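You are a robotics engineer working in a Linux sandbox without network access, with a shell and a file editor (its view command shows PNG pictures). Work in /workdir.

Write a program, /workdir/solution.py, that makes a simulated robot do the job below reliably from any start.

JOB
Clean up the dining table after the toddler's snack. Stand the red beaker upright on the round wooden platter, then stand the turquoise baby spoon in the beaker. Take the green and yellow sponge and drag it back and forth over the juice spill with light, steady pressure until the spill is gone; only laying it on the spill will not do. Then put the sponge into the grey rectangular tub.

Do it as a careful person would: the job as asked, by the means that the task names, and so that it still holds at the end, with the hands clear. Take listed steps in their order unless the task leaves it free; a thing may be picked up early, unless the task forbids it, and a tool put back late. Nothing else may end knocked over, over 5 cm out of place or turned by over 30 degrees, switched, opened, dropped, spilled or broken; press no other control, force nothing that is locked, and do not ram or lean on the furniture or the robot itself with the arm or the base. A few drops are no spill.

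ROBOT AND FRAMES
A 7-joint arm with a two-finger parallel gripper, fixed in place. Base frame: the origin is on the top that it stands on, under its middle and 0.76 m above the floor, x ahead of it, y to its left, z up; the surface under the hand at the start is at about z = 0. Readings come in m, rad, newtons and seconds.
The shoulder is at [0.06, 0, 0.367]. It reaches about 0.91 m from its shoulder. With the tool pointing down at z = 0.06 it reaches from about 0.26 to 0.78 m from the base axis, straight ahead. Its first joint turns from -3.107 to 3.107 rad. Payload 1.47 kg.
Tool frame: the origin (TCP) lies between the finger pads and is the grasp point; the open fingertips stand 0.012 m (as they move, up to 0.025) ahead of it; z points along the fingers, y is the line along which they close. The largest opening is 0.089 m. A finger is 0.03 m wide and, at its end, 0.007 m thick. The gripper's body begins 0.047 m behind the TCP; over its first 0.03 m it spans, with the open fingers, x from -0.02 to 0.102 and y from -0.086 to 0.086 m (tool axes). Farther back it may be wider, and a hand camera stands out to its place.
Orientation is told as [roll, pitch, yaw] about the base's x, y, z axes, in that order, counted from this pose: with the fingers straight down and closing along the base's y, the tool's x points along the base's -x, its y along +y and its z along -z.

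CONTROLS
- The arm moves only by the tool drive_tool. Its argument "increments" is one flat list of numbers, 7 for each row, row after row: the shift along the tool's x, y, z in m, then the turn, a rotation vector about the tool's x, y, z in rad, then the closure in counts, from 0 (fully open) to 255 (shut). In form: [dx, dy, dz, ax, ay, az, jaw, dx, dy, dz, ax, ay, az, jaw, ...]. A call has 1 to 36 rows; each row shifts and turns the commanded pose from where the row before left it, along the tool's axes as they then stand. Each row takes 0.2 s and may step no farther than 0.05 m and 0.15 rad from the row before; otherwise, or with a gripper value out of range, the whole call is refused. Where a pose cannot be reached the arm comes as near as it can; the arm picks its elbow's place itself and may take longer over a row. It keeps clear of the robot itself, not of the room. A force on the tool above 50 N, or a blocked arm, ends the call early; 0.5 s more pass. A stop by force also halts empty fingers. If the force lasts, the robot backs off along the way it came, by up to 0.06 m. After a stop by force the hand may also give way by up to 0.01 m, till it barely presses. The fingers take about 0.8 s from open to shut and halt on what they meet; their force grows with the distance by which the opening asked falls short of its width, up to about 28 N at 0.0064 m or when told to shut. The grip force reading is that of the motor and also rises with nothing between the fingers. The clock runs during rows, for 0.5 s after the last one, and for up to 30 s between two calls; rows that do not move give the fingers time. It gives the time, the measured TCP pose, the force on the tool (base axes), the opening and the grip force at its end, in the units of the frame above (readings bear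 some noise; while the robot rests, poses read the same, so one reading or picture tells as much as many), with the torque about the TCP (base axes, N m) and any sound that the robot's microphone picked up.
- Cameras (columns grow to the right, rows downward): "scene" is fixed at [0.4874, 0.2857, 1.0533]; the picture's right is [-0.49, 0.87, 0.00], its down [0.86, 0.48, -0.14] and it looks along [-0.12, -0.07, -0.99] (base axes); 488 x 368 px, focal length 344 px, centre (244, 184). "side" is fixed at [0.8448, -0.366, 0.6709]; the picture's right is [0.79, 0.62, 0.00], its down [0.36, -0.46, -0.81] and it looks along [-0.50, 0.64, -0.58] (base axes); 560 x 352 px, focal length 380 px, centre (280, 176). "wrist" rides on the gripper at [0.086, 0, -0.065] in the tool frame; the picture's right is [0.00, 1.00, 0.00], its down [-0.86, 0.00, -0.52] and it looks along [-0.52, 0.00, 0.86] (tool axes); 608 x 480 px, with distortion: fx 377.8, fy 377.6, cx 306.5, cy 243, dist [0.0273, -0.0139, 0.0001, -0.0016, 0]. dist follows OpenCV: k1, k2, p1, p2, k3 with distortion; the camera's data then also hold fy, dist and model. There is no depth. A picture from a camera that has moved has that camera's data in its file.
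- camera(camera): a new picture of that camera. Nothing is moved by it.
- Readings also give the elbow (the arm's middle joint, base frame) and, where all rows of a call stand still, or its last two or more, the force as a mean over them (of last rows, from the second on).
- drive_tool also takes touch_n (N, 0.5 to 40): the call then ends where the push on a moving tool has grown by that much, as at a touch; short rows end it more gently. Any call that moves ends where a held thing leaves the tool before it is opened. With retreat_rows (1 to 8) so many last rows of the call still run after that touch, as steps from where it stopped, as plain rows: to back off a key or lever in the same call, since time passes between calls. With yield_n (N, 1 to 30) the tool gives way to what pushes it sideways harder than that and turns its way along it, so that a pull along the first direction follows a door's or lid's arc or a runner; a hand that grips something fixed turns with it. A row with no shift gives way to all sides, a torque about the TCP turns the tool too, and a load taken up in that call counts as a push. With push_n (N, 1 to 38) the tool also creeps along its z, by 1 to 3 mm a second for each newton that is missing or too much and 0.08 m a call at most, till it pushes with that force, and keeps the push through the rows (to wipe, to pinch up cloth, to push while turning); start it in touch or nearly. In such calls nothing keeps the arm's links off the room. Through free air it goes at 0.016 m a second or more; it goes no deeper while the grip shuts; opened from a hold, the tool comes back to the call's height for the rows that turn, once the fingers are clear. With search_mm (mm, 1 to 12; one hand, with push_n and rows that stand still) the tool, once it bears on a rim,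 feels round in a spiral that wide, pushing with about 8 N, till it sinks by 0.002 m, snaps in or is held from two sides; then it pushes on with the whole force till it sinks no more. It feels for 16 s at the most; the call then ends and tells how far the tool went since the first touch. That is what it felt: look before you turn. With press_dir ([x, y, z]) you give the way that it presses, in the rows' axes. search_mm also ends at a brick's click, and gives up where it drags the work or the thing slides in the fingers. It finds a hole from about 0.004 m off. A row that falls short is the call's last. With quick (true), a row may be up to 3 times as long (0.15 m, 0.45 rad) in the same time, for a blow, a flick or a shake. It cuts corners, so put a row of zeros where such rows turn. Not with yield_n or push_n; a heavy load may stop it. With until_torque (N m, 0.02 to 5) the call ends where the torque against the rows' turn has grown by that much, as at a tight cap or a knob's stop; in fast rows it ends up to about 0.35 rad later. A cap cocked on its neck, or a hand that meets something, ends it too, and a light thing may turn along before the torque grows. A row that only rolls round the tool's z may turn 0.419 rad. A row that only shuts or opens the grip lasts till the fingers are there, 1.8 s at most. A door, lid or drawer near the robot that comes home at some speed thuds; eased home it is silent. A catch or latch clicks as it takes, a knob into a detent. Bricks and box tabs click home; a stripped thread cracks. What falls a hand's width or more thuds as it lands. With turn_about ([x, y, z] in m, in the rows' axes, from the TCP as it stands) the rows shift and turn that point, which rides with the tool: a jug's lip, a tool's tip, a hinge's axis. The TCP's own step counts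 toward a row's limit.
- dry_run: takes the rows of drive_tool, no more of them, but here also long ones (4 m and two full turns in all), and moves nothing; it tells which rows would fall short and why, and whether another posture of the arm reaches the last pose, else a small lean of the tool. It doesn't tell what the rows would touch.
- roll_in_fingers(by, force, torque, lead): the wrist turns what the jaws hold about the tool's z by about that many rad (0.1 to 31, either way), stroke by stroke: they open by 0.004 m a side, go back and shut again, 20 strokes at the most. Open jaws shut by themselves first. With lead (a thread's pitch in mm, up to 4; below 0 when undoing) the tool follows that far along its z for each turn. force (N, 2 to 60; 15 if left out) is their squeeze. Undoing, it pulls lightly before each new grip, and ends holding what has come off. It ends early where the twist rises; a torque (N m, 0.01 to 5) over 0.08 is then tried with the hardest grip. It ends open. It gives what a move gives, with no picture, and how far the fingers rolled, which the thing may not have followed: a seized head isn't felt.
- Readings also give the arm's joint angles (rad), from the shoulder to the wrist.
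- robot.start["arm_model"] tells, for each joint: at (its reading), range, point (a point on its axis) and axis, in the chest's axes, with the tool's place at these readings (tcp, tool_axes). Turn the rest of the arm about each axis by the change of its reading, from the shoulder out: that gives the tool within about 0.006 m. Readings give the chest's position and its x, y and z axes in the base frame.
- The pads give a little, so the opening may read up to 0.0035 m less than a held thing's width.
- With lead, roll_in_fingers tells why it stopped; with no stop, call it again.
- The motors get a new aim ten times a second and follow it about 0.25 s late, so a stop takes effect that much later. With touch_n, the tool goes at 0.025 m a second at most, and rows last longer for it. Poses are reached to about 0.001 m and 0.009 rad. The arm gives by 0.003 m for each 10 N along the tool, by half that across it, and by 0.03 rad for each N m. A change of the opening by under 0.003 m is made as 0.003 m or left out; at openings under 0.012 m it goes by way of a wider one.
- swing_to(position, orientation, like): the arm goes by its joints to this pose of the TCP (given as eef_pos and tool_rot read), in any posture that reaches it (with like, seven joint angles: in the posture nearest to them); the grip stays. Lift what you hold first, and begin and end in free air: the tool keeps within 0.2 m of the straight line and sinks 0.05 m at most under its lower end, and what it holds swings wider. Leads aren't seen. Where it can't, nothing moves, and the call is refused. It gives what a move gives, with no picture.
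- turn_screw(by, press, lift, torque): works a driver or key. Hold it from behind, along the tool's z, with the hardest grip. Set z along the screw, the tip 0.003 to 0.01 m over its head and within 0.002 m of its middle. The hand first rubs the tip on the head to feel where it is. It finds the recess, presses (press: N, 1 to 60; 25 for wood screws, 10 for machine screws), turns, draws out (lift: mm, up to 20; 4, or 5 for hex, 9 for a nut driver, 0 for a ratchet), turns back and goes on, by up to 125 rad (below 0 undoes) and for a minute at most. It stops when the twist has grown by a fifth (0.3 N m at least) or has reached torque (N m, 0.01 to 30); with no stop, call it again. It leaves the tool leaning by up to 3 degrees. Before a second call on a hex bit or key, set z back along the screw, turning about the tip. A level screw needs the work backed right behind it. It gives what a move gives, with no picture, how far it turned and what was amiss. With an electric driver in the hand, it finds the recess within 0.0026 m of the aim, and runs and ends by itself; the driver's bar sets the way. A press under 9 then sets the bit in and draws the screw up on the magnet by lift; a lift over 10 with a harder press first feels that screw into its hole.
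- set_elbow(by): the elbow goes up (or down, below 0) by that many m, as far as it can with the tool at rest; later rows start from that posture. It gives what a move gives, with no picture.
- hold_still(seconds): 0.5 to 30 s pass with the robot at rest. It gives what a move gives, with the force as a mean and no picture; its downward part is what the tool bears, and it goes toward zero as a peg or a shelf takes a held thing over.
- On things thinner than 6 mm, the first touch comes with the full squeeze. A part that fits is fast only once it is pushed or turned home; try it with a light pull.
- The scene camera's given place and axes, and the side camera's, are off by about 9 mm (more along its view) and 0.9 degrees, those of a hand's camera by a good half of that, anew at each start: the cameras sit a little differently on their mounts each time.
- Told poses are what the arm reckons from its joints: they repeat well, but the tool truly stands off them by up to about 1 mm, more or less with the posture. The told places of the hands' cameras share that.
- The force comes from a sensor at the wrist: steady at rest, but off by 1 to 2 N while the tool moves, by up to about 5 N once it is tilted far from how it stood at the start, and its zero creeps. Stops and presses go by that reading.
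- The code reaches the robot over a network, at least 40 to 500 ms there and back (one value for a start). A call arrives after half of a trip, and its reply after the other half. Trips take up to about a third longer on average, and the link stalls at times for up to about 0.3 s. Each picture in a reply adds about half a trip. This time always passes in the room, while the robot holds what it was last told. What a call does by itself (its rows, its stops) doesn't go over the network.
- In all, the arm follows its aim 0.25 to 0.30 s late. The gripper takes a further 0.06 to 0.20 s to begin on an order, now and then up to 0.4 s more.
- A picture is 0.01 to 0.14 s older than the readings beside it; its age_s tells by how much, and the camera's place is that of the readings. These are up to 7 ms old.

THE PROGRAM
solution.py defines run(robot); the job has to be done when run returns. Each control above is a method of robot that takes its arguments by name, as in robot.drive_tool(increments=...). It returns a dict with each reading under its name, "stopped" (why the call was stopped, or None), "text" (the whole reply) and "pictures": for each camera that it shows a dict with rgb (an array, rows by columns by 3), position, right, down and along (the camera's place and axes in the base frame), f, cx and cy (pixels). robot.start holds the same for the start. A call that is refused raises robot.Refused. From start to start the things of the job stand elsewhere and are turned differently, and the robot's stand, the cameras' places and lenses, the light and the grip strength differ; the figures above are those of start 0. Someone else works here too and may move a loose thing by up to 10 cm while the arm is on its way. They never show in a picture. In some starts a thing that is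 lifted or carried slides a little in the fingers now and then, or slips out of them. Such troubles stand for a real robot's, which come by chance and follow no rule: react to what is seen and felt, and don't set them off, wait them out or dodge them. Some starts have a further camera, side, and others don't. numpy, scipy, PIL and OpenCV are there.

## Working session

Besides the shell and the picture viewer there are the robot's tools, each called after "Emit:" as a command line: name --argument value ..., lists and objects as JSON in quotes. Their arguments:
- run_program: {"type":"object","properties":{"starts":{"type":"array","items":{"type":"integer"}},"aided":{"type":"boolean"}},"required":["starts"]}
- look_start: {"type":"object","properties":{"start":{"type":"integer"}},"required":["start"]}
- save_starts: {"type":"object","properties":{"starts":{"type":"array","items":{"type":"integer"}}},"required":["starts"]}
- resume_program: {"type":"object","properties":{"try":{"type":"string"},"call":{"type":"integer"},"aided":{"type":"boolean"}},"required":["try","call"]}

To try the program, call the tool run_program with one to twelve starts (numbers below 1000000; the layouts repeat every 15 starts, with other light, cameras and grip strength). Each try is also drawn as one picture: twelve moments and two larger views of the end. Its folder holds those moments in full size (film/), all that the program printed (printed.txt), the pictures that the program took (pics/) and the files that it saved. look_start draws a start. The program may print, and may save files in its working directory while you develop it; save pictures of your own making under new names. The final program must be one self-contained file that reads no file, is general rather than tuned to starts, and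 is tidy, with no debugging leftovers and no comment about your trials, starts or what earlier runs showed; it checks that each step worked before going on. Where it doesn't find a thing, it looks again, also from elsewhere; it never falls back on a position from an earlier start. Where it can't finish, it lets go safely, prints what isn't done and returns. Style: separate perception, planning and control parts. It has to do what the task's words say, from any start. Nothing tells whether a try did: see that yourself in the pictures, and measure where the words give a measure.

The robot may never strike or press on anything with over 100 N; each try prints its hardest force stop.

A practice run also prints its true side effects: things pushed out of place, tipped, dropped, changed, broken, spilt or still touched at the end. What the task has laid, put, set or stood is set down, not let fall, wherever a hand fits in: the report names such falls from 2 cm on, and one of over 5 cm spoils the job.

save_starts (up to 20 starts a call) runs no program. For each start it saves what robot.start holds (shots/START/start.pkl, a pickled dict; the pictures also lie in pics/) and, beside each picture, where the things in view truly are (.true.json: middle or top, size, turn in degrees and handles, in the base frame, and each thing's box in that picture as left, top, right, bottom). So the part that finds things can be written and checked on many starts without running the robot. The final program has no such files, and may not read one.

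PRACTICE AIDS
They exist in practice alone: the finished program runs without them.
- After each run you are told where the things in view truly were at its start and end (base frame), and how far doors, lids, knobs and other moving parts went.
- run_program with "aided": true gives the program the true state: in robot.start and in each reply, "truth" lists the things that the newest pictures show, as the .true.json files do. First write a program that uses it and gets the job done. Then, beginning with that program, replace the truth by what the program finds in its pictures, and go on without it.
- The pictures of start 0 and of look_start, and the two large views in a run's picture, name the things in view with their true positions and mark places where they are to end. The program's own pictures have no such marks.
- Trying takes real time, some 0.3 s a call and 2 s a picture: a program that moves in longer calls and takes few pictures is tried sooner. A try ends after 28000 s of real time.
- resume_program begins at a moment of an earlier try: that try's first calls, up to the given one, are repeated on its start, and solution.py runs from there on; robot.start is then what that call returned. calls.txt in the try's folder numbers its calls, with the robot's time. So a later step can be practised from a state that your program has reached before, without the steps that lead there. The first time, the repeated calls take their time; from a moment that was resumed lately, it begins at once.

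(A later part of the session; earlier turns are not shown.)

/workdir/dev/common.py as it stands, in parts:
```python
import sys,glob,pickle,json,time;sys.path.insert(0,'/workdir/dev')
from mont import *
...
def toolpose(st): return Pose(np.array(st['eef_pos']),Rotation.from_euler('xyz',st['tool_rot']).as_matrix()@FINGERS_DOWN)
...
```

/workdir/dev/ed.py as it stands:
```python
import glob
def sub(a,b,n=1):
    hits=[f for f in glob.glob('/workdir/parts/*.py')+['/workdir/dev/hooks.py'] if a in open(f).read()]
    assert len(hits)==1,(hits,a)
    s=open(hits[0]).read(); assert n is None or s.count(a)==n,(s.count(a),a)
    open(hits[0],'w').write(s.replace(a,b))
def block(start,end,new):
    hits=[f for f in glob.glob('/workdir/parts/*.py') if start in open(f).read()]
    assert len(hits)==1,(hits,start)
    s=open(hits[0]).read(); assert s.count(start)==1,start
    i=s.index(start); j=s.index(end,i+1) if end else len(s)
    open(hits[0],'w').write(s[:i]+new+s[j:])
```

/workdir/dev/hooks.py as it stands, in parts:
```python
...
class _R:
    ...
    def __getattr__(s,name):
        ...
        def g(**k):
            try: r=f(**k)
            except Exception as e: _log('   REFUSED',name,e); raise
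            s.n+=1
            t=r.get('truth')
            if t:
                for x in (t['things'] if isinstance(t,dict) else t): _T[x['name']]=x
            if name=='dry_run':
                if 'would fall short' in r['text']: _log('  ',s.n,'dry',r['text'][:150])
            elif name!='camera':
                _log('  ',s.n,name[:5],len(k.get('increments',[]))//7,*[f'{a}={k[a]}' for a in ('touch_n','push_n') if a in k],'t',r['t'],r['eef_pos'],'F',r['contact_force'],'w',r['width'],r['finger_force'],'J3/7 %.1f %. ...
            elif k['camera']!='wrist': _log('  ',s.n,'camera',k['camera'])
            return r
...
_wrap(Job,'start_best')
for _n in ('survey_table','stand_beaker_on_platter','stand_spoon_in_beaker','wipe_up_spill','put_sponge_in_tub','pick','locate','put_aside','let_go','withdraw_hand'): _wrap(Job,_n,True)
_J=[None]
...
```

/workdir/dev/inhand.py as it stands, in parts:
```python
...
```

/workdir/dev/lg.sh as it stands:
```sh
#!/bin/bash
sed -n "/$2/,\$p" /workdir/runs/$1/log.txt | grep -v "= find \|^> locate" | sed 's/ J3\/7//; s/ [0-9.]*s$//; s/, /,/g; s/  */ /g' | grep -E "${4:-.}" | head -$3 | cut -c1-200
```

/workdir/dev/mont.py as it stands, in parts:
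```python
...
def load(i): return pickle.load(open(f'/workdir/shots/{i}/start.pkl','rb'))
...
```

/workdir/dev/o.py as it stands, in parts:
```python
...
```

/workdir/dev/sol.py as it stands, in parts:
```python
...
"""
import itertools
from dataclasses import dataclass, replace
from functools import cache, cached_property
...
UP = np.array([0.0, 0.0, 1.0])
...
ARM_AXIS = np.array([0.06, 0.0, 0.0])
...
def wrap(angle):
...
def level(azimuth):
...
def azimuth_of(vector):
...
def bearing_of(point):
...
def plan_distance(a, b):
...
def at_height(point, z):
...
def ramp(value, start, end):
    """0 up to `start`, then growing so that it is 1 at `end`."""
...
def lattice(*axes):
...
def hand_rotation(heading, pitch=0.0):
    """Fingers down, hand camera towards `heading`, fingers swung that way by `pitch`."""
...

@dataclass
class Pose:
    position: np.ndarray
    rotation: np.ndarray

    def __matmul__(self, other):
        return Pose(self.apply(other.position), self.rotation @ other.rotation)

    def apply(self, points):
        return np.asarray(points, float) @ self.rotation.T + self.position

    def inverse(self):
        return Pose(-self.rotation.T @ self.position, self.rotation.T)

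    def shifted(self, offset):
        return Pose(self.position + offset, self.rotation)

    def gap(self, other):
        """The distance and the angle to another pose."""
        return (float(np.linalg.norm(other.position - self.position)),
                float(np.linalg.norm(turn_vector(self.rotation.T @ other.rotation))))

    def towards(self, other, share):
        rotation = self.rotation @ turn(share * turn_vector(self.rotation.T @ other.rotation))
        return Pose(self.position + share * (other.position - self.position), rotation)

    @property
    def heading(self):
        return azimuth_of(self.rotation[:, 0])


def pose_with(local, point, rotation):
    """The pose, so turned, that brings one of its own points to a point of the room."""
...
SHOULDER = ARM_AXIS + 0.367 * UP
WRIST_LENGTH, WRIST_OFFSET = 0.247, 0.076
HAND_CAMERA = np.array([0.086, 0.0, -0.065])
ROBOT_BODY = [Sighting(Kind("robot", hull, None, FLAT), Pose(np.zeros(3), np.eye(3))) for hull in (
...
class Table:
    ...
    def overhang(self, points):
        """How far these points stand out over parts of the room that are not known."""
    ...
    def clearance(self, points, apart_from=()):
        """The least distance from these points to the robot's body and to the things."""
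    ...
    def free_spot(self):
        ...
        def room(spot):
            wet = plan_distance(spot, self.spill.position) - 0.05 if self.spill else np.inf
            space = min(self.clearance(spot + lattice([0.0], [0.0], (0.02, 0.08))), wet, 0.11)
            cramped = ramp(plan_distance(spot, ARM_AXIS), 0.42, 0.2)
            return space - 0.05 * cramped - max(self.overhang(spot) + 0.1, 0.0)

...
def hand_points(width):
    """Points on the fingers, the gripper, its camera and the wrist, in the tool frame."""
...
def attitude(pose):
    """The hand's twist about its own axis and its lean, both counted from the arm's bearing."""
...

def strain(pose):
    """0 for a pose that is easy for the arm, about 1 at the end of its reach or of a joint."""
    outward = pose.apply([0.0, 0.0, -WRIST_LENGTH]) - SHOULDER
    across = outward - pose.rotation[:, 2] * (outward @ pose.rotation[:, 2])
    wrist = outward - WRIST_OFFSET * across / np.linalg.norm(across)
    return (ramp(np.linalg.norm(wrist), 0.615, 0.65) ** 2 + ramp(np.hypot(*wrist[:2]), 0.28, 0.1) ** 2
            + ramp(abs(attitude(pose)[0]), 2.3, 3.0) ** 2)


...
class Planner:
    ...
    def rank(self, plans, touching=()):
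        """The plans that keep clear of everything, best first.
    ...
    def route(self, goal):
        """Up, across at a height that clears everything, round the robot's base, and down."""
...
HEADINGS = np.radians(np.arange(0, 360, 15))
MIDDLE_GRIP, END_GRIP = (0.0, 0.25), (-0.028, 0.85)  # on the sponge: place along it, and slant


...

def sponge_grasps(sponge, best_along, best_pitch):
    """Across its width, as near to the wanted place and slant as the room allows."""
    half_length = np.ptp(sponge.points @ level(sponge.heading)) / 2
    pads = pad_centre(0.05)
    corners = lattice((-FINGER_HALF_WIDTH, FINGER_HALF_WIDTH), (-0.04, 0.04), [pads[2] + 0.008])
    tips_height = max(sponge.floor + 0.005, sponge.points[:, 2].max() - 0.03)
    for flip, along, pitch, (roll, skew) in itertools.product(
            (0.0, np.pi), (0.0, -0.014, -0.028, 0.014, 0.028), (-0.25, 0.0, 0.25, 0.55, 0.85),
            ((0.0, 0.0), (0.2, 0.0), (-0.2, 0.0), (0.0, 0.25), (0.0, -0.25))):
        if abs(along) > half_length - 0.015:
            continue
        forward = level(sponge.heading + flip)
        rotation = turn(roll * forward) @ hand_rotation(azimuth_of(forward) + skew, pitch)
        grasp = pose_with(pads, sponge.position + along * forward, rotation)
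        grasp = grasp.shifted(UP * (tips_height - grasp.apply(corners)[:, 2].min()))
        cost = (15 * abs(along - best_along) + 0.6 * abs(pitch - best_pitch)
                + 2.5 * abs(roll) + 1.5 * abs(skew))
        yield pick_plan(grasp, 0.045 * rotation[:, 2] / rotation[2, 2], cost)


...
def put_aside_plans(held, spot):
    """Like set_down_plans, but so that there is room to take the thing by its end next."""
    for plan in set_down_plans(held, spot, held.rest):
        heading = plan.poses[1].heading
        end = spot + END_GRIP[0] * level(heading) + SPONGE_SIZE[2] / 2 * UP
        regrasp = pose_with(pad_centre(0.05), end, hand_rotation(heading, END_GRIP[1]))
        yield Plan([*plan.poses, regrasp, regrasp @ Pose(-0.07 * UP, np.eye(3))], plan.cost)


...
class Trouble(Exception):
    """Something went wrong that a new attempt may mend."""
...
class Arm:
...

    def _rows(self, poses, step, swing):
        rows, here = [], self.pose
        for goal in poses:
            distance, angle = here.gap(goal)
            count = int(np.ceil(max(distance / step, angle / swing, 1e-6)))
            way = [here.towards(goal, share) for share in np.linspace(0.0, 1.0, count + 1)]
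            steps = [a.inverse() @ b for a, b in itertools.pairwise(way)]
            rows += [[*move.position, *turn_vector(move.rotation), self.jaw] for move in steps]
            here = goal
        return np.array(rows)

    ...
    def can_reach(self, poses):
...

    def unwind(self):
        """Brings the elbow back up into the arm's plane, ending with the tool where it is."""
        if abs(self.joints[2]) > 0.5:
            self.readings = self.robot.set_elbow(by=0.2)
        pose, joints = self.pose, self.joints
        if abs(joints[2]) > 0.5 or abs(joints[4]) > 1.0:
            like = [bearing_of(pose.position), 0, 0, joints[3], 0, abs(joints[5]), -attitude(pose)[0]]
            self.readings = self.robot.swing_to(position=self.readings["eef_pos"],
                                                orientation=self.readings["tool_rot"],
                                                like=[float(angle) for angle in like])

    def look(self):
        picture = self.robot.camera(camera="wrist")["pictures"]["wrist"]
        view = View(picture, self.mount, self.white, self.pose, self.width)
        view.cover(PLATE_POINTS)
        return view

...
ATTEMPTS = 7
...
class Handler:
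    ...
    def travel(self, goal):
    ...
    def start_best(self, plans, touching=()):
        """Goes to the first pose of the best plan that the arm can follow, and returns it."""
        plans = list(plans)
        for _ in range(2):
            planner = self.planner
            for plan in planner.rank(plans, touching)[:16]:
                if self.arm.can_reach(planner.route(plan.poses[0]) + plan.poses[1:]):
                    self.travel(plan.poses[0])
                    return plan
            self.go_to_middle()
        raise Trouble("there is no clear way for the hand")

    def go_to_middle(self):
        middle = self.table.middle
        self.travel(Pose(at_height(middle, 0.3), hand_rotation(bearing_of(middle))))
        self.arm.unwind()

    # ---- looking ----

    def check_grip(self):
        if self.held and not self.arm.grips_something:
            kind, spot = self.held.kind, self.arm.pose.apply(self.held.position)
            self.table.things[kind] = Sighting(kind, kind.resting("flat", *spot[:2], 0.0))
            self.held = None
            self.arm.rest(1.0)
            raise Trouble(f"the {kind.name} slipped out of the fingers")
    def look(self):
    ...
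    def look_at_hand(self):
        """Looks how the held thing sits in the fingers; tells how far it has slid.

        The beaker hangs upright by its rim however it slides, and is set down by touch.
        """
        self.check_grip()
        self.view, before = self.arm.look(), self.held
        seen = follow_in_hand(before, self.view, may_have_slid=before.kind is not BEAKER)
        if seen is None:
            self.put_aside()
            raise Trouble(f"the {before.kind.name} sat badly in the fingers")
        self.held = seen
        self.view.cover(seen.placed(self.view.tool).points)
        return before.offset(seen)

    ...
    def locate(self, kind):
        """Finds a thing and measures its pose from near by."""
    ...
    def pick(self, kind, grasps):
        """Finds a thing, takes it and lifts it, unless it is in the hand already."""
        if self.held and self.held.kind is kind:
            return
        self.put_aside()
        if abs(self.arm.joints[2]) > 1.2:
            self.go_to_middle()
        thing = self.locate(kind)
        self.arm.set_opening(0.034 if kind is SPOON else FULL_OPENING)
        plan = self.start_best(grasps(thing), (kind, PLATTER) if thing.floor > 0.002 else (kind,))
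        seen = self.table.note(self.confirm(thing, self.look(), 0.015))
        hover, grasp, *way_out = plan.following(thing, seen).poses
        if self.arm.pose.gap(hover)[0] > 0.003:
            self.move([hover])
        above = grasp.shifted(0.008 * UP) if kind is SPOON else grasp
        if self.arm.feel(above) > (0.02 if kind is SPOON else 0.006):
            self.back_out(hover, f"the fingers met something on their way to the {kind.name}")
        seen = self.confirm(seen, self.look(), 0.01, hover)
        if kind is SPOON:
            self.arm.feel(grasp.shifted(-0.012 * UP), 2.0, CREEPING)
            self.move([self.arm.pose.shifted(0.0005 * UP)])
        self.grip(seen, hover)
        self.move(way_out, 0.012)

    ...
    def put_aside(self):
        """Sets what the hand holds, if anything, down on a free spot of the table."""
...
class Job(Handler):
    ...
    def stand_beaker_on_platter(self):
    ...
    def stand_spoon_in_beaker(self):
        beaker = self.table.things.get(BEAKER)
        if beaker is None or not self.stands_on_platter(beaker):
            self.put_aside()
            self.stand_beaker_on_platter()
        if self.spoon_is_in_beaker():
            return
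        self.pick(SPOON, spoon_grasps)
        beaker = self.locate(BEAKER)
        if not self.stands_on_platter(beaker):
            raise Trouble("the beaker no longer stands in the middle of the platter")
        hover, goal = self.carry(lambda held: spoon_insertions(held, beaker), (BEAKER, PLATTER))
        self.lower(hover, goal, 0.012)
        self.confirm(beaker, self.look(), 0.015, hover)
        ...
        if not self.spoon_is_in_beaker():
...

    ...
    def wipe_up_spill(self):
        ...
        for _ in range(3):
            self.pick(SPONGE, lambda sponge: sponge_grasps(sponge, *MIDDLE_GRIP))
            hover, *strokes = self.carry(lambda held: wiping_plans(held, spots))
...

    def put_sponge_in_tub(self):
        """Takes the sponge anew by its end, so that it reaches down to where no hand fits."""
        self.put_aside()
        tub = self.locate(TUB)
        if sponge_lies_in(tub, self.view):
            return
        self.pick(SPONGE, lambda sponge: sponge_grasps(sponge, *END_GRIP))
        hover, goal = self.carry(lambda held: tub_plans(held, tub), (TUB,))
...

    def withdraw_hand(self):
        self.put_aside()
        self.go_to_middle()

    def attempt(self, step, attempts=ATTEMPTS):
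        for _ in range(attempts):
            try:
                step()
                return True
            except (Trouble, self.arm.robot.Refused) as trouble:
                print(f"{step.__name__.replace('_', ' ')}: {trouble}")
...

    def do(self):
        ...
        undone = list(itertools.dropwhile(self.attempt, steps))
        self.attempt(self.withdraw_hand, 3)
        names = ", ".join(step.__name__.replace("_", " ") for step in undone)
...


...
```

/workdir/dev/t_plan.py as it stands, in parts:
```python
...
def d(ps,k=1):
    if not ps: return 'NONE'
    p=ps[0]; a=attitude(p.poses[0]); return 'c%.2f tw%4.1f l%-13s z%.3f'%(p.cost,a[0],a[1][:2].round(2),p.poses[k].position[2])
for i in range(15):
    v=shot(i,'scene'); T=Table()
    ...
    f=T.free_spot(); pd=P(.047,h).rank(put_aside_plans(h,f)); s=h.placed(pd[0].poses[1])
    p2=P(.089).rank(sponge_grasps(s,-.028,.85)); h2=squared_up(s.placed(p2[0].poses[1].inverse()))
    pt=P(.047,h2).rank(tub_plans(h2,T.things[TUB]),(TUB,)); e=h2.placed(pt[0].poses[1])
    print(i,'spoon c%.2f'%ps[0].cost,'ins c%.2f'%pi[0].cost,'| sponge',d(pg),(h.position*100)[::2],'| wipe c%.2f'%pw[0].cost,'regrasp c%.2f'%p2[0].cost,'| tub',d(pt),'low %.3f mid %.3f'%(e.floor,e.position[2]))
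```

```bash
cd /workdir/dev && cat > /tmp/e2.py <<'E'
import sys; sys.path.insert(0,'/workdir/dev')
from ed import *
sub('''WRIST_LENGTH, WRIST_OFFSET = 0.247, 0.076
''','''UPPER_ARM, FOREARM, FOREARM_KINK = 0.298, 0.351, 0.2225
WRIST_LENGTH, WRIST_OFFSET = 0.247, 0.076
''')
block('''def strain(pose):''','''@dataclass
class Plan''','''def wrist_state(pose):
    """With the elbow up: the wrist's place from the shoulder, its downward bend and its roll."""
    fingers = pose.rotation[:, 2]
    forearm = flange = pose.apply([0.0, 0.0, -WRIST_LENGTH]) - SHOULDER
    for _ in range(3):
        offset = forearm - fingers * (forearm @ fingers)
        wrist = flange - WRIST_OFFSET * offset / np.linalg.norm(offset)
        span, outward = np.linalg.norm(wrist), level(azimuth_of(wrist))
        corner = np.arccos(min((span ** 2 + FOREARM ** 2 - UPPER_ARM ** 2) / (2 * span * FOREARM), 1))
        slope = np.arcsin(wrist[2] / span) - corner - FOREARM_KINK
        forearm = outward * np.cos(slope) + UP * np.sin(slope)
    bend = slope - np.arctan2(fingers[2], fingers @ outward)
    twist = attitude(pose)[0]
    return wrist, bend, twist + wrap(azimuth_of(offset @ pose.rotation) - twist)


def strain(pose):
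    """0 for a pose that is easy for the arm; about 1 where it is stretched or folded right up,
    where its wrist is so straight that it may flip over, or at the end of the last joint."""
    wrist, bend, roll = wrist_state(pose)
    return float(np.sum(np.square([
        ramp(np.linalg.norm(wrist), 0.615, 0.65), ramp(np.hypot(*wrist[:2]), 0.22, 0.1),
        min(ramp(bend, 0.45, 0.0), 1.5), ramp(abs(roll), 2.5, 3.1)])))


''')
block('''    def unwind(self):''','''    def look(self):
        picture''','''    def unwind(self):
        """Swings into the plain posture, elbow up and wrist bent down, at the same tool pose."""
        pose, joints = self.pose, self.joints
        like = [bearing_of(pose.position), 0, 0, joints[3], 0, abs(joints[5]), -attitude(pose)[0]]
        self.readings = self.robot.swing_to(position=self.readings["eef_pos"],
                                            orientation=self.readings["tool_rot"],
                                            like=[float(angle) for angle in like])

''')
sub('''    def _rows(self''','''    @property
    def is_wound_up(self):
        """Whether the elbow has swung out or the wrist has flipped over."""
        return abs(self.joints[2]) > 0.9 or abs(self.joints[4]) > 2.0 or self.joints[5] < 0.0

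    def _rows(self''')
block('''        plans = list(plans)
''','''    # ---- looking''','''        if self.arm.is_wound_up and not self.held:
            self.go_to_middle()
        plans = list(plans)
        for _ in range(2):
            planner = self.planner
            for plan in planner.rank(plans, touching)[:16]:
                if self.arm.can_reach(planner.route(plan.poses[0]) + plan.poses[1:]):
                    self.travel(plan.poses[0])
                    return plan
            self.go_to_middle()
        raise Trouble("there is no clear way for the hand")

    def go_to_middle(self):
        middle = self.table.middle
        self.travel(Pose(at_height(middle, 0.3), hand_rotation(bearing_of(middle))))
        with contextlib.suppress(self.arm.robot.Refused):
            self.arm.unwind()

''')
sub('''import itertools
''','''import contextlib
import itertools
''')
block('''        """Finds a thing, takes it and lifts it''','''        thing = self.locate(kind)''','''        """Finds a thing, takes it and lifts it."""
''')
sub('''            self.put_aside()
            self.stand_beaker_on_platter()''','''            self.stand_beaker_on_platter()''')
sub('''where no hand fits."""
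        self.put_aside()
''','''where no hand fits."""
''')
sub('''    def withdraw_hand(self):
        self.put_aside()
        self.go_to_middle()

    def attempt(self, step, attempts=ATTEMPTS):
        for _ in range(attempts):
            try:
''','''    def attempt(self, step, attempts=ATTEMPTS):
        """Tries a step until it works, each time beginning with an empty hand."""
        for _ in range(attempts):
            try:
                self.put_aside()
''')
sub('''self.attempt(self.withdraw_hand, 3)''','''self.attempt(self.go_to_middle, 3)''')
sub('''            self.put_aside()
            raise Trouble(f"the {before''','''            raise Trouble(f"the {before''')
sub("'put_aside','let_go','withdraw_hand')","'let_go','go_to_middle')")
sub("""'J3/7 %.1f %.1f'%(r['joint angles'][2],r['joint angles'][6])""","""'J3/7 %.1f %.1f %.1f %.1f'%tuple(r['joint angles'][i] for i in (2,4,5,6))""")
E
python /tmp/e2.py; cd /workdir; cat > /tmp/t4.py <<'E'
import sys; sys.path.insert(0,'dev')
from common import *
np.set_printoptions(precision=2)
E=[]
for f in sorted(glob.glob('runs/014_*/*_wrist.pkl')):
    st=pickle.load(open(f,'rb'))['state']; J=np.array(st['joint angles'])
    if abs(J[2])>0.15 or J[5]<0: continue
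    w,b,r=wrist_state(toolpose(st)); tb=np.arctan2(np.sin(J[5])*np.cos(J[4]),np.cos(J[5]))
    E.append((tb,b,-J[6],r,J[4],J[5]))
E=np.array(E); print(len(E),np.abs(E[:,0]-E[:,1]).max(),np.percentile(np.abs(E[:,2]-E[:,3]),[50,90,100])); print(E[np.argsort(-np.abs(E[:,2]-E[:,3]))[:6]]); print(E[np.argsort(E[:,0])[:8]])
E
python /tmp/t4.py; sed -i "s/return 'c%.2f tw%4.1f l%-13s z%.3f'%(p.cost,a\[0\],a\[1\]\[:2\].round(2),p.poses\[k\].position\[2\])/w=wrist_state(p.poses[k]); return 'c%.2f r%4.1f b%4.2f l%-13s'%(p.cost,w[2],w[1],a[1][:2].round(2))/; s/'regrasp c%.2f'%p2\[0\].cost/'regrasp',d(p2)/" dev/t_plan.py; time python dev/t_plan.py
```

```text
102 0.17951712861334534 [0.02 0.1  1.07]
[[-0.   -0.18 -1.9  -0.84 -1.66  0.03]
 [-0.   -0.18 -1.9  -0.83 -1.66  0.03]
 [ 0.02 -0.09 -1.52 -0.65 -1.29  0.07]
 [-0.12 -0.21 -2.52 -2.18 -2.09  0.25]
 [ 0.06  0.   -2.04 -1.79 -1.39  0.3 ]
 [-0.08 -0.11 -2.52 -2.33 -1.74  0.44]]
[[-0.42 -0.44 -2.88 -2.81 -2.04  0.78]
 [-0.21 -0.24 -2.56 -2.39 -2.29  0.32]
 [-0.12 -0.21 -2.52 -2.18 -2.09  0.25]
 [-0.08 -0.11 -2.52 -2.33 -1.74  0.44]
 [-0.   -0.18 -1.9  -0.84 -1.66  0.03]
 [-0.   -0.18 -1.9  -0.83 -1.66  0.03]
 [ 0.02 -0.09 -1.52 -0.65 -1.29  0.07]
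 [ 0.06  0.   -2.04 -1.79 -1.39  0.3 ]]
0 spoon c0.04 ins c0.03 | sponge c2.03 r 2.7 b0.15 l[0.58 0.02]   [1.8  3.89] | wipe c0.14 regrasp c0.32 r 2.7 b0.80 l[0.48 0.27]   | tub c1.29 r-1.5 b1.04 l[ 0.15 -0.01] low 0.035 mid 0.078
1 spoon c0.20 ins c0.03 | sponge c0.85 r 0.0 b0.33 l[-0.02  0.25] [0.01 1.51] | wipe c0.19 regrasp c0.70 r 1.9 b0.45 l[0. 0.]       | tub c1.52 r 1.3 b0.90 l[-0.15  0.01] low 0.075 mid 0.097
2 spoon c0.25 ins c0.02 | sponge c0.64 r-2.8 b0.39 l[-0.18  0.18] [-0.01  1.51] | wipe c0.15 regrasp c0.18 r 2.6 b1.28 l[0.73 0.43]   | tub c1.54 r 1.2 b0.76 l[ 0.01 -0.26] low 0.037 mid 0.086
3 spoon c0.31 ins c0.02 | sponge c0.46 r-0.1 b0.39 l[0.03 0.25]   [0.01 1.51] | wipe c0.36 regrasp c0.29 r 2.5 b0.60 l[0.54 0.1 ]   | tub c1.38 r 1.2 b0.90 l[ 0.   -0.13] low 0.046 mid 0.086
4 spoon c0.05 ins c0.02 | sponge c0.65 r 2.2 b0.40 l[0.23 0.22]   [-0.2   2.26] | wipe c0.20 regrasp c0.40 r 2.8 b1.41 l[0.55 0.65]   | tub c1.62 r 1.6 b0.72 l[ 0.21 -0.31] low 0.047 mid 0.092
5 spoon c0.06 ins c0.03 | sponge c0.63 r 0.0 b0.22 l[0.09 0.23]   [0.01 1.51] | wipe c0.32 regrasp c0.27 r 2.6 b0.46 l[0.55 0.06]   | tub c1.26 r 1.5 b1.04 l[0. 0.]       low 0.040 mid 0.079
6 spoon c0.08 ins c0.04 | sponge c0.94 r-2.8 b0.63 l[-0.11  0.57] [-0.59  2.43] | wipe c0.37 regrasp c0.27 r 2.6 b0.28 l[ 0.83 -0.2 ] | tub c1.13 r-1.5 b0.80 l[0. 0.]       low 0.026 mid 0.072
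7 spoon c0.07 ins c0.02 | sponge c0.66 r 0.3 b0.25 l[-0.19  0.16] [0.01 1.51] | wipe c0.18 regrasp c0.25 r 2.7 b0.89 l[0.82 0.23]   | tub c1.77 r 1.3 b0.57 l[ 0.02 -0.39] low 0.043 mid 0.093
8 spoon c0.65 ins c0.01 | sponge c0.48 r-0.2 b0.60 l[0.09 0.23]   [0.01 1.51] | wipe c0.16 regrasp c0.28 r 2.5 b0.76 l[0.52 0.17]   | tub c1.32 r 1.1 b1.06 l[0. 0.]       low 0.040 mid 0.079
9 spoon c0.04 ins c0.04 | sponge c0.99 r-0.2 b0.13 l[-0.05  0.25] [0.01 1.51] | wipe c0.39 regrasp c0.27 r 2.7 b0.90 l[0.81 0.26]   | tub c1.13 r 1.6 b0.94 l[0. 0.]       low 0.026 mid 0.072
10 spoon c0.04 ins c0.03 | sponge c0.62 r 0.0 b0.23 l[0.04 0.25]   [0.01 1.51] | wipe c0.34 regrasp c0.27 r 2.7 b0.85 l[0.82 0.22]   | tub c1.29 r 1.5 b0.82 l[ 0.   -0.13] low 0.029 mid 0.078
11 spoon c0.05 ins c0.04 | sponge c1.10 r-2.4 b0.34 l[-0.09  0.31] [2.51 2.95] | wipe c0.26 regrasp c0.29 r 2.7 b1.06 l[0.76 0.38]   | tub c1.13 r-1.5 b0.92 l[0. 0.]       low 0.026 mid 0.072
12 spoon c0.04 ins c0.03 | sponge c0.72 r-2.5 b0.35 l[0.   0.32]   [-0.2   2.26] | wipe c0.23 regrasp c0.28 r 2.7 b0.79 l[0.83 0.18]   | tub c1.16 r 1.5 b1.04 l[0. 0.]       low 0.026 mid 0.072
13 spoon c0.04 ins c0.03 | sponge c0.40 r-0.1 b0.33 l[0.09 0.23]   [0.01 1.51] | wipe c0.17 regrasp c0.26 r 2.7 b0.83 l[0.83 0.2 ]   | tub c1.29 r 1.5 b0.87 l[ 0.   -0.13] low 0.030 mid 0.078
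14 spoon c0.48 ins c0.02 | sponge c0.84 r 2.1 b0.24 l[0.3  0.11]   [-0.2   2.26] | wipe c0.12 regrasp c0.30 r 2.7 b1.35 l[0.67 0.52]   | tub c1.22 r 1.3 b0.94 l[ 0.18 -0.08] low 0.037 mid 0.078
real	0m28.510s
user	0m28.184s
sys	0m0.295s
```

```bash
cd /workdir/dev && python - <<'E'
from ed import *
sub('''        min(ramp(bend, 0.45, 0.0), 1.5), ramp(abs(roll), 2.5, 3.1)])))''','''        min(ramp(bend, 0.35, -0.2), 1.0), ramp(abs(roll), 2.6, 3.2)])))''')
sub('''MIDDLE_GRIP, END_GRIP = (0.0, 0.25), (-0.028, 0.85)  # on the sponge: place along it, and slant
''','''SpongeGrip = namedtuple("SpongeGrip", "along pitch importance")
MIDDLE_GRIP, END_GRIP = SpongeGrip(0.0, 0.25, 1.0), SpongeGrip(-0.028, 0.85, 5.0)
''')
sub('''import itertools
''','''import itertools
from collections import namedtuple
''')
sub('def sponge_grasps(sponge, best_along, best_pitch):','def sponge_grasps(sponge, wanted):')
sub('''(15 * abs(along - best_along) + 0.6 * abs(pitch - best_pitch)
''','''(wanted.importance * (15 * abs(along - wanted.along) + 0.6 * abs(pitch - wanted.pitch))
''')
sub('END_GRIP[0]','END_GRIP.along'); sub('END_GRIP[1]','END_GRIP.pitch'); sub('*END_GRIP','END_GRIP'); sub('*MIDDLE_GRIP','MIDDLE_GRIP')
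E
cd ..; time python dev/t_plan.py
```

```text
Traceback (most recent call last):
  File "/workdir/dev/t_plan.py", line 16, in <module>
    s=T.things.pop(SPONGE); pg=P(.089).rank(sponge_grasps(s,0,.25)); h=squared_up(s.placed(pg[0].poses[1].inverse()))
                                            ~~~~~~~~~~~~~^^^^^^^^^
TypeError: sponge_grasps() takes 2 positional arguments but 3 were given

real	0m2.100s
user	0m1.782s
sys	0m0.210s
```

```bash
cd /workdir; sed -i 's/sponge_grasps(s,0,.25)/sponge_grasps(s,MIDDLE_GRIP)/; s/sponge_grasps(s,-.028,.85)/sponge_grasps(s,END_GRIP)/' dev/t_plan.py; python dev/t_plan.py
```

```text
0 spoon c0.04 ins c0.03 | sponge c1.64 r 2.7 b0.15 l[0.58 0.02]   [1.8  3.89] | wipe c0.12 regrasp c0.24 r 2.7 b1.18 l[0.72 0.45]   | tub c1.21 r 1.5 b1.05 l[0. 0.]       low 0.026 mid 0.072
1 spoon c0.06 ins c0.03 | sponge c0.78 r 0.0 b0.33 l[-0.02  0.25] [0.01 1.51] | wipe c0.18 regrasp c0.97 r-2.6 b0.14 l[-0.8  -0.29] | tub c1.13 r 1.5 b0.86 l[0. 0.]       low 0.026 mid 0.072
2 spoon c0.08 ins c0.02 | sponge c0.49 r-2.8 b0.39 l[-0.18  0.18] [-0.01  1.51] | wipe c0.15 regrasp c0.13 r 2.6 b1.28 l[0.73 0.43]   | tub c1.54 r 1.2 b0.76 l[ 0.01 -0.26] low 0.037 mid 0.086
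3 spoon c0.10 ins c0.01 | sponge c0.44 r-0.1 b0.39 l[0.03 0.25]   [0.01 1.51] | wipe c0.36 regrasp c0.25 r 2.7 b1.17 l[0.75 0.39]   | tub c1.30 r-1.8 b0.83 l[ 0.14 -0.19] low 0.026 mid 0.078
4 spoon c0.03 ins c0.02 | sponge c0.35 r 2.5 b0.09 l[0.25 0.02]   [-0.01  1.51] | wipe c0.20 regrasp c0.26 r 2.8 b1.41 l[0.55 0.65]   | tub c1.62 r 1.6 b0.72 l[ 0.21 -0.31] low 0.047 mid 0.092
5 spoon c0.04 ins c0.03 | sponge c0.43 r 0.0 b0.22 l[0.09 0.23]   [0.01 1.51] | wipe c0.26 regrasp c0.17 r 2.8 b0.74 l[0.84 0.15]   | tub c1.17 r 1.4 b1.03 l[0. 0.]       low 0.026 mid 0.072
6 spoon c0.05 ins c0.04 | sponge c0.83 r-2.8 b0.63 l[-0.11  0.57] [-0.59  2.43] | wipe c0.27 regrasp c0.10 r 2.6 b0.28 l[ 0.83 -0.2 ] | tub c1.13 r-1.5 b0.80 l[0. 0.]       low 0.026 mid 0.072
7 spoon c0.03 ins c0.02 | sponge c0.43 r-2.9 b0.25 l[-0.19  0.16] [-0.01  1.51] | wipe c0.15 regrasp c0.25 r 2.8 b1.35 l[0.62 0.58]   | tub c1.77 r 1.3 b0.57 l[ 0.02 -0.39] low 0.043 mid 0.093
8 spoon c0.31 ins c0.01 | sponge c0.37 r-0.4 b0.20 l[0. 0.]       [0.   1.16] | wipe c0.14 regrasp c0.15 r 2.7 b1.36 l[0.7  0.48]   | tub c1.22 r 1.3 b0.90 l[ 0.18 -0.09] low 0.037 mid 0.078
9 spoon c0.04 ins c0.04 | sponge c0.65 r-0.2 b0.13 l[-0.05  0.25] [0.01 1.51] | wipe c0.37 regrasp c0.16 r 2.7 b0.90 l[0.81 0.26]   | tub c1.13 r 1.6 b0.94 l[0. 0.]       low 0.026 mid 0.072
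10 spoon c0.04 ins c0.03 | sponge c0.44 r 0.0 b0.23 l[0.04 0.25]   [0.01 1.51] | wipe c0.24 regrasp c0.17 r 2.7 b0.85 l[0.82 0.22]   | tub c1.29 r 1.5 b0.82 l[ 0.   -0.13] low 0.029 mid 0.078
11 spoon c0.05 ins c0.04 | sponge c1.00 r 0.1 b0.10 l[-0.2   0.15] [-2.7  2.2] | wipe c0.16 regrasp c0.18 r 2.7 b1.06 l[0.76 0.38]   | tub c1.13 r-1.5 b0.92 l[0. 0.]       low 0.026 mid 0.072
12 spoon c0.04 ins c0.03 | sponge c0.59 r-0.0 b0.16 l[-0.14  0.2 ] [0.01 1.51] | wipe c0.17 regrasp c0.17 r 2.7 b0.79 l[0.83 0.18]   | tub c1.16 r 1.5 b1.04 l[0. 0.]       low 0.026 mid 0.072
13 spoon c0.04 ins c0.03 | sponge c0.33 r-0.1 b0.33 l[0.09 0.23]   [0.01 1.51] | wipe c0.14 regrasp c0.16 r 2.7 b0.83 l[0.83 0.2 ]   | tub c1.29 r 1.5 b0.87 l[ 0.   -0.13] low 0.030 mid 0.078
14 spoon c0.20 ins c0.01 | sponge c0.51 r-2.8 b0.18 l[-0.23  0.1 ] [-0.01  1.51] | wipe c0.10 regrasp c0.22 r 2.7 b1.35 l[0.67 0.52]   | tub c1.22 r 1.3 b0.94 l[ 0.18 -0.08] low 0.037 mid 0.078
```

```bash
cd /workdir; sed 's/for i in range(15)/for i in (0,1,3,11)/' dev/t_plan.py > dev/t_plan2.py; cat >> dev/t_plan2.py <<'E'
    print('   spot',f,plan_distance(f,ARM_AXIS),'spill',T.spill.position,'aside',d(pd))
    for p in (pg[0],p2[0],p2[1],pd[0]):
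        H=hand_points(.089); R=np.vstack([q.apply(H) for q in p.poses]); print('     strain',np.array([strain(q) for q in p.poses]),'gap %.3f'%T.clearance(R),'over %.3f'%T.overhang(R),p.poses[1].position)
E
python dev/t_plan2.py | cut -c1-150
```

```text
0 spoon c0.04 ins c0.03 | sponge c1.64 r 2.7 b0.15 l[0.58 0.02]   [1.8  3.89] | wipe c0.12 regrasp c0.24 r 2.7 b1.18 l[0.72 0.45]   | tub c1.21 r 1.5 
   spot [0.32 0.34 0.  ] 0.43128825829252543 spill [0.43 0.38 0.  ] aside c0.27 r 2.7 b0.82 l[0.49 0.24]  
     strain [0.   0.16 0.06 0.  ] gap 0.010 over -0.054 [0.21 0.16 0.04]
     strain [0.02 0.05 0.04 0.02] gap 0.019 over 0.040 [0.36 0.33 0.03]
     strain [0.01 0.04 0.02 0.01] gap 0.019 over 0.013 [0.36 0.33 0.03]
     strain [0.   0.01 0.05 0.02] gap 0.020 over 0.042 [0.35 0.34 0.04]
1 spoon c0.06 ins c0.03 | sponge c0.78 r 0.0 b0.33 l[-0.02  0.25] [0.01 1.51] | wipe c0.18 regrasp c0.97 r-2.6 b0.14 l[-0.8  -0.29] | tub c1.13 r 1.5 
   spot [0.43 0.37 0.  ] 0.5232267392648334 spill [0.33 0.38 0.  ] aside c0.44 r-0.9 b0.59 l[0.24 0.07]  
     strain [0. 0. 0. 0.] gap 0.008 over -0.082 [0.24 0.2  0.03]
     strain [0.   0.15 0.1  0.  ] gap 0.014 over 0.067 [0.4  0.38 0.03]
     strain [0.13 0.21 0.16 0.13] gap 0.009 over 0.077 [0.4  0.39 0.04]
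     strain [0. 0. 0. 0.] gap -0.004 over 0.079 [0.44 0.37 0.03]
3 spoon c0.10 ins c0.01 | sponge c0.44 r-0.1 b0.39 l[0.03 0.25]   [0.01 1.51] | wipe c0.36 regrasp c0.25 r 2.7 b1.17 l[0.75 0.39]   | tub c1.30 r-1.8 
   spot [ 0.37 -0.34  0.  ] 0.4606000988031932 spill [ 0.34 -0.5   0.  ] aside c0.30 r 1.2 b0.23 l[-0.24 -0.07]
     strain [0. 0. 0. 0.] gap 0.039 over 0.056 [ 0.35 -0.09  0.03]
     strain [0.   0.02 0.01 0.  ] gap 0.018 over 0.046 [ 0.35 -0.37  0.03]
     strain [0.   0.01 0.01 0.  ] gap 0.019 over 0.042 [ 0.35 -0.37  0.03]
     strain [0.   0.04 0.02 0.  ] gap 0.014 over 0.047 [ 0.37 -0.34  0.03]
11 spoon c0.05 ins c0.04 | sponge c1.00 r 0.1 b0.10 l[-0.2   0.15] [-2.7  2.2] | wipe c0.16 regrasp c0.18 r 2.7 b1.06 l[0.76 0.38]   | tub c1.13 r-1.5
   spot [ 0.35 -0.3   0.  ] 0.4200784344242718 spill [ 0.34 -0.42  0.  ] aside c0.17 r 1.0 b0.19 l[-0.25 -0.05]
     strain [0.06 0.24 0.15 0.06] gap 0.022 over -0.110 [ 0.17 -0.18  0.03]
     strain [0.02 0.06 0.05 0.02] gap 0.020 over 0.020 [ 0.34 -0.33  0.03]
     strain [0.02 0.05 0.04 0.02] gap 0.019 over -0.025 [ 0.33 -0.33  0.03]
     strain [0.02 0.08 0.06 0.03] gap 0.025 over 0.021 [ 0.37 -0.27  0.03]
```

```bash
cd /workdir/dev && python - <<'E'
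from ed import *
sub('''plan_distance(spot, self.spill.position) - 0.05 if''','''1.2 * plan_distance(spot, self.spill.position) if''')
sub('''(0.02, 0.08))), wet, 0.11)''','''(0.02, 0.08))), wet, 0.15)''')
sub('''return space - 0.05 * cramped - max(self.overhang(spot) + 0.1, 0.0)''','''return space - 0.08 * cramped - max(self.overhang(spot) + 0.09, 0.0)''')
E
cd ..; sed -i "s/'regrasp',d(p2)/'r%.2f s%.2f'%(plan_distance(f,ARM_AXIS),plan_distance(f,T.spill.position)),d(p2)/; s/'spoon c%.2f'%ps\[0\].cost,'ins c%.2f'%pi\[0\].cost,'| sponge',d(pg),(h.position\*100)\[::2\],//" dev/t_plan.py;  python dev/t_plan.py
```

```text
0 | wipe c0.12 r0.43 s0.11 c0.16 r 2.7 b0.73 l[0.84 0.13]   | tub c1.21 r 1.5 b1.05 l[0. 0.]       low 0.026 mid 0.072
1 | wipe c0.18 r0.51 s0.06 c0.17 r 2.6 b0.36 l[ 0.84 -0.16] | tub c1.13 r 1.5 b0.86 l[0. 0.]       low 0.026 mid 0.072
2 | wipe c0.15 r0.48 s0.18 c0.13 r 2.6 b1.28 l[0.73 0.43]   | tub c1.54 r 1.2 b0.76 l[ 0.01 -0.26] low 0.037 mid 0.086
3 | wipe c0.36 r0.46 s0.17 c0.25 r 2.7 b1.17 l[0.75 0.39]   | tub c1.30 r-1.8 b0.83 l[ 0.14 -0.19] low 0.026 mid 0.078
4 | wipe c0.20 r0.42 s0.20 c0.26 r 2.8 b1.41 l[0.55 0.65]   | tub c1.62 r 1.6 b0.72 l[ 0.21 -0.31] low 0.047 mid 0.092
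5 | wipe c0.26 r0.43 s0.11 c0.17 r 2.7 b0.81 l[0.83 0.18]   | tub c1.17 r 1.4 b1.03 l[0. 0.]       low 0.026 mid 0.072
6 | wipe c0.27 r0.44 s0.05 c0.19 r 2.7 b1.02 l[0.79 0.32]   | tub c1.13 r-1.5 b0.80 l[0. 0.]       low 0.026 mid 0.072
7 | wipe c0.15 r0.44 s0.22 c0.25 r 2.8 b1.35 l[0.62 0.58]   | tub c1.77 r 1.3 b0.57 l[ 0.02 -0.39] low 0.043 mid 0.093
8 | wipe c0.14 r0.49 s0.12 c0.15 r 2.7 b1.36 l[0.7  0.48]   | tub c1.22 r 1.3 b0.90 l[ 0.18 -0.09] low 0.037 mid 0.078
9 | wipe c0.37 r0.44 s0.08 c0.14 r 2.7 b0.77 l[0.84 0.14]   | tub c1.13 r 1.6 b0.94 l[0. 0.]       low 0.026 mid 0.072
10 | wipe c0.24 r0.43 s0.12 c0.17 r 2.7 b0.85 l[0.82 0.22]   | tub c1.29 r 1.5 b0.82 l[ 0.   -0.13] low 0.029 mid 0.078
11 | wipe c0.16 r0.44 s0.07 c0.14 r 2.7 b0.64 l[0.85 0.06]   | tub c1.13 r-1.5 b0.92 l[0. 0.]       low 0.026 mid 0.072
12 | wipe c0.17 r0.42 s0.11 c0.17 r 2.7 b0.79 l[0.83 0.18]   | tub c1.16 r 1.5 b1.04 l[0. 0.]       low 0.026 mid 0.072
13 | wipe c0.14 r0.43 s0.12 c0.16 r 2.7 b0.83 l[0.83 0.2 ]   | tub c1.29 r 1.5 b0.87 l[ 0.   -0.13] low 0.030 mid 0.078
14 | wipe c0.10 r0.47 s0.12 c0.22 r 2.7 b1.35 l[0.67 0.52]   | tub c1.22 r 1.3 b0.94 l[ 0.18 -0.08] low 0.037 mid 0.078
```

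```bash
cd /workdir/dev && python - <<'E'
from ed import *
block('''        def room(spot):''','''        steps = np.linspace(-0.2''','''        def room(spot):
            space = min(self.clearance(spot + lattice([0.0], [0.0], (0.02, 0.08))), 0.15)
            wet = self.spill is not None and plan_distance(spot, self.spill.position) < 0.11
            cramped = ramp(plan_distance(spot, ARM_AXIS), 0.42, 0.2)
            return space - wet - 0.06 * cramped - max(self.overhang(spot) + 0.08, 0.0)

''')
E
cd ..; python dev/t_plan.py
```

```text
0 | wipe c0.12 r0.43 s0.12 c0.24 r 2.7 b1.18 l[0.72 0.45]   | tub c1.21 r 1.5 b1.05 l[0. 0.]       low 0.026 mid 0.072
1 | wipe c0.18 r0.42 s0.12 c0.15 r 2.7 b0.89 l[0.81 0.25]   | tub c1.13 r 1.5 b0.86 l[0. 0.]       low 0.026 mid 0.072
2 | wipe c0.15 r0.48 s0.18 c0.13 r 2.6 b1.28 l[0.73 0.43]   | tub c1.54 r 1.2 b0.76 l[ 0.01 -0.26] low 0.037 mid 0.086
3 | wipe c0.36 r0.46 s0.17 c0.25 r 2.7 b1.17 l[0.75 0.39]   | tub c1.30 r-1.8 b0.83 l[ 0.14 -0.19] low 0.026 mid 0.078
4 | wipe c0.20 r0.42 s0.20 c0.26 r 2.8 b1.41 l[0.55 0.65]   | tub c1.62 r 1.6 b0.72 l[ 0.21 -0.31] low 0.047 mid 0.092
5 | wipe c0.26 r0.42 s0.13 c0.17 r 2.8 b0.74 l[0.84 0.15]   | tub c1.17 r 1.4 b1.03 l[0. 0.]       low 0.026 mid 0.072
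6 | wipe c0.27 r0.43 s0.13 c0.10 r 2.7 b0.82 l[0.83 0.19]   | tub c1.13 r-1.5 b0.80 l[0. 0.]       low 0.026 mid 0.072
7 | wipe c0.15 r0.44 s0.22 c0.25 r 2.8 b1.35 l[0.62 0.58]   | tub c1.77 r 1.3 b0.57 l[ 0.02 -0.39] low 0.043 mid 0.093
8 | wipe c0.14 r0.49 s0.12 c0.15 r 2.7 b1.36 l[0.7  0.48]   | tub c1.22 r 1.3 b0.90 l[ 0.18 -0.09] low 0.037 mid 0.078
9 | wipe c0.37 r0.42 s0.12 c0.16 r 2.7 b0.90 l[0.81 0.26]   | tub c1.13 r 1.6 b0.94 l[0. 0.]       low 0.026 mid 0.072
10 | wipe c0.24 r0.43 s0.12 c0.17 r 2.7 b0.85 l[0.82 0.22]   | tub c1.29 r 1.5 b0.82 l[ 0.   -0.13] low 0.029 mid 0.078
11 | wipe c0.16 r0.42 s0.12 c0.18 r 2.7 b1.06 l[0.76 0.38]   | tub c1.13 r-1.5 b0.92 l[0. 0.]       low 0.026 mid 0.072
12 | wipe c0.17 r0.42 s0.11 c0.17 r 2.7 b0.79 l[0.83 0.18]   | tub c1.16 r 1.5 b1.04 l[0. 0.]       low 0.026 mid 0.072
13 | wipe c0.14 r0.43 s0.12 c0.16 r 2.7 b0.83 l[0.83 0.2 ]   | tub c1.29 r 1.5 b0.87 l[ 0.   -0.13] low 0.030 mid 0.078
14 | wipe c0.10 r0.47 s0.12 c0.22 r 2.7 b1.35 l[0.67 0.52]   | tub c1.22 r 1.3 b0.94 l[ 0.18 -0.08] low 0.037 mid 0.078
```

```bash
cd /workdir; grep -B7 -A8 -m1 "slipped" runs/014_start15/log.txt | grep -v "= find \|^> locate" | sed 's/ J3\/7//; s/ [0-9.]*s$//; s/, /,/g; s/  */ /g' | cut -c1-170; python dev/inhand.py 014 | sed 's/ t[0-9]*//g'; grep -h "left_of_spill" runs/014_*/log.txt | sort | uniq -c
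```

```text
 30 drive 2 t 49.8 [0.234,0.364,0.0694] F [-0.2,-0.1,0.5] w 0.0664 27.2 -0.2 1.0 
 = squared_up <beaker flat [0.0048,-0.0,0.0269] rv[180,0,174] s0.95>
 31 PIC 10
 = follow_in_hand <beaker flat [0.0048,0.0,0.0269] rv[180,0,174] s0.99>
 32 drive 5 t 51.6 [0.2342,0.3644,0.1181] F [0.0,-0.1,-0.2] w 0.0664 27.5 -0.3 1.0 
 34 drive 23 t 55 [0.3916,0.1989,0.1164] F [-0.1,0.1,0.0] w 0.0588 0.1 -0.5 0.9 stopped in row 14: the held thing left the tool
 35 hold_ 0 t 56.6 [0.3916,0.199,0.1164] F [-0.1,0.0,0.0] w 0.0588 0.1 -0.5 0.9 
! stand_beaker_on_platter the beaker slipped out of the fingers
> stand_beaker_on_platter
 37 drive 11 t 59.6 [0.4842,0.1181,0.2967] F [0.6,0.4,-0.3] w 0.0588 0 -0.5 1.8 
 = start_best <plan c0.01 [0.484,0.118,0.297] tw-1.31 lean[-0.39,-0.1]>
 38 drive 2 t 61.1 [0.4842,0.1182,0.2966] F [0.6,0.5,-0.3] w 0.0888 0.1 -0.5 1.8 
 39 PIC 11
 = locate <platter flat [0.5098,0.0755,0.01] rv[0,0,55] s0.99>
start15 beak17 T-1,27 E-2,27 p0 | spoo23 T24,50 E26,48 p-38 | spoo24 T24,49 E27,50 p-38 | spon33 T-4,25 E-7,21 p-51 | spon34 T-4,26 E-7,21 p-52 | spon41 T13,45 E12,44 p-51
start16 beak11 T0,26 E4,26 p0 | spoo17 T26,50 E28,50 p-38 | spoo18 T25,49 E27,50 p-37 | spon27 T2,19 E2,21 p14 | spon28 T2,20 E2,22 p14 | spon35 T13,44 E13,42 p-51
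start18 beak11 T0,26 E3,26 p0 | spoo17 T25,50 E26,49 p-34 | spoo18 T24,48 E23,48 p-34 | spon27 T1,15 E0,16 p0 | spon28 T1,15 E-1,16 p0 | spon35 T13,44 E12,43 p-51
start19 beak15 T0,26 E-1,26 p0 | spoo21 T25,50 E26,51 p-36 | spoo22 T25,50 E25,48 p-35 | spon31 T0,21 E-2,21 p-14 | spon32 T0,21 E1,17 p-15 | spon39 T14,45 E13,43 p-51
start21 beak11 T0,26 E0,26 p0 | spoo17 T25,49 E26,51 p-38 | spoo18 T25,50 E27,51 p-38 | spon27 T-3,22 E-3,20 p-41 | spon28 T-3,22 E-3,21 p-42 | spon29 T-3,22 E-4,21 p-42 | spon36 T14,45 E14,43 p-52
start22 beak11 T-1,27 E3,27 p0 | spoo17 T24,51 E25,49 p-35 | spoo18 T24,50 E25,49 p-36 | spon27 T0,20 E-1,22 p14 | spon28 T-1,20 E-2,22 p14 | spon35 T14,46 E14,44 p-51
start23 beak11 T1,26 E8,26 p0 | spoo17 T24,49 E27,54 p-39 | spoo18 T23,48 E28,53 p-39 | spon28 T-2,20 E-2,22 p-14 | spon29 T-1,20 E-2,22 p-14 | spon36 T13,45 E13,41 p51
start24 beak11 T0,26 E4,26 p0 | spoo17 T25,50 E27,52 p-36 | spoo18 T25,49 E27,51 p-37 | spon27 T0,20 E0,20 p-14 | spon28 T0,19 E-1,21 p-16 | spon35 T13,45 E13,42 p-51
start26 beak11 T-1,26 E2,26 p0 | spoo17 T25,49 E27,51 p-37 | spoo18 T25,48 E27,51 p-37 | spon27 T-4,23 E-5,22 p-53 | spon28 T-4,23 E-5,23 p-53 | spon29 T-4,23 E-5,22 p-53
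start27 beak11 T-2,26 E2,26 p0 | spoo17 T25,50 E27,52 p-36 | spoo18 T26,50 E26,50 p-34 | spon27 T-3,24 E-2,22 p38 | spon28 T-3,24 E-2,21 p38 | spon29 T-2,23 E-2,23 p38
start28 beak11 T-1,26 E2,27 p0 | spoo17 T21,48 E24,53 p-39 | spoo18 T17,47 E20,53 p-41 | spon27 T1,20 E0,21 p15 | spon28 T1,20 E0,22 p16 | spon35 T13,44 E13,44 p52
start29 beak11 T-1,26 E4,26 p0 | spoo17 T25,50 E25,52 p-36 | spoo18 T25,49 E26,50 p-37 | spon27 T0,20 E-2,20 p-13 | spon28 T0,19 E-2,21 p-13 | spon35 T14,45 E13,43 p50
     12  = left_of_spill n0 0.0s
```

```bash
cd /workdir; grep -A32 -m1 "slipped" runs/014_start15/log.txt | tail -24 | grep -v "^> locate" | sed 's/ J3\/7//; s/ [0-9.]*s$//; s/, /,/g; s/  */ /g' | cut -c1-170 | grep -v drive;  python dev/o.py 4 0.62 014.15:11:platter 014.15:12:beaker 014.15:13:beaker 014.15:14:beaker 014.15:16:beaker 014.15:18:beaker 014.28:18:spoon 014.28:19:spoon:beaker
```

```text
> pick beaker
> put_aside
 = start_best <plan c0.01 [0.356,0.228,0.229] tw-1.33 lean[-0.39,-0.1]>
 42 PIC 12
 = find ['<beaker flat [0.3397,0.2262,0.0425] rv[0,0,105] s0.98>']
 = start_best <plan c0.02 [0.309,0.267,0.229] tw-1.74 lean[-0.39,0.07]>
 45 PIC 13
 = find ['<beaker flat [0.339,0.2261,0.0425] rv[0,0,128] s0.98>']
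 = locate <beaker flat [0.339,0.2261,0.0425] rv[0,0,128] s0.98>
 = start_best <plan c0.01 [0.339,0.226,0.069] tw-1.73 lean[0.0,0.0]>
 48 PIC 14
 = follow <beaker flat [0.3396,0.2265,0.0425] rv[0,0,130] s0.98>
 50 PIC 15
 = follow <beaker flat [0.3392,0.2275,0.0425] rv[0,0,131] s0.92>
 = squared_up <beaker flat [-0.0023,-0.0,0.0268] rv[-180,0,171] s0.92>
 52 PIC 16
 = follow_in_hand <beaker flat [-0.0023,-0.0,0.0268] rv[-180,0,171] s0.97>
```

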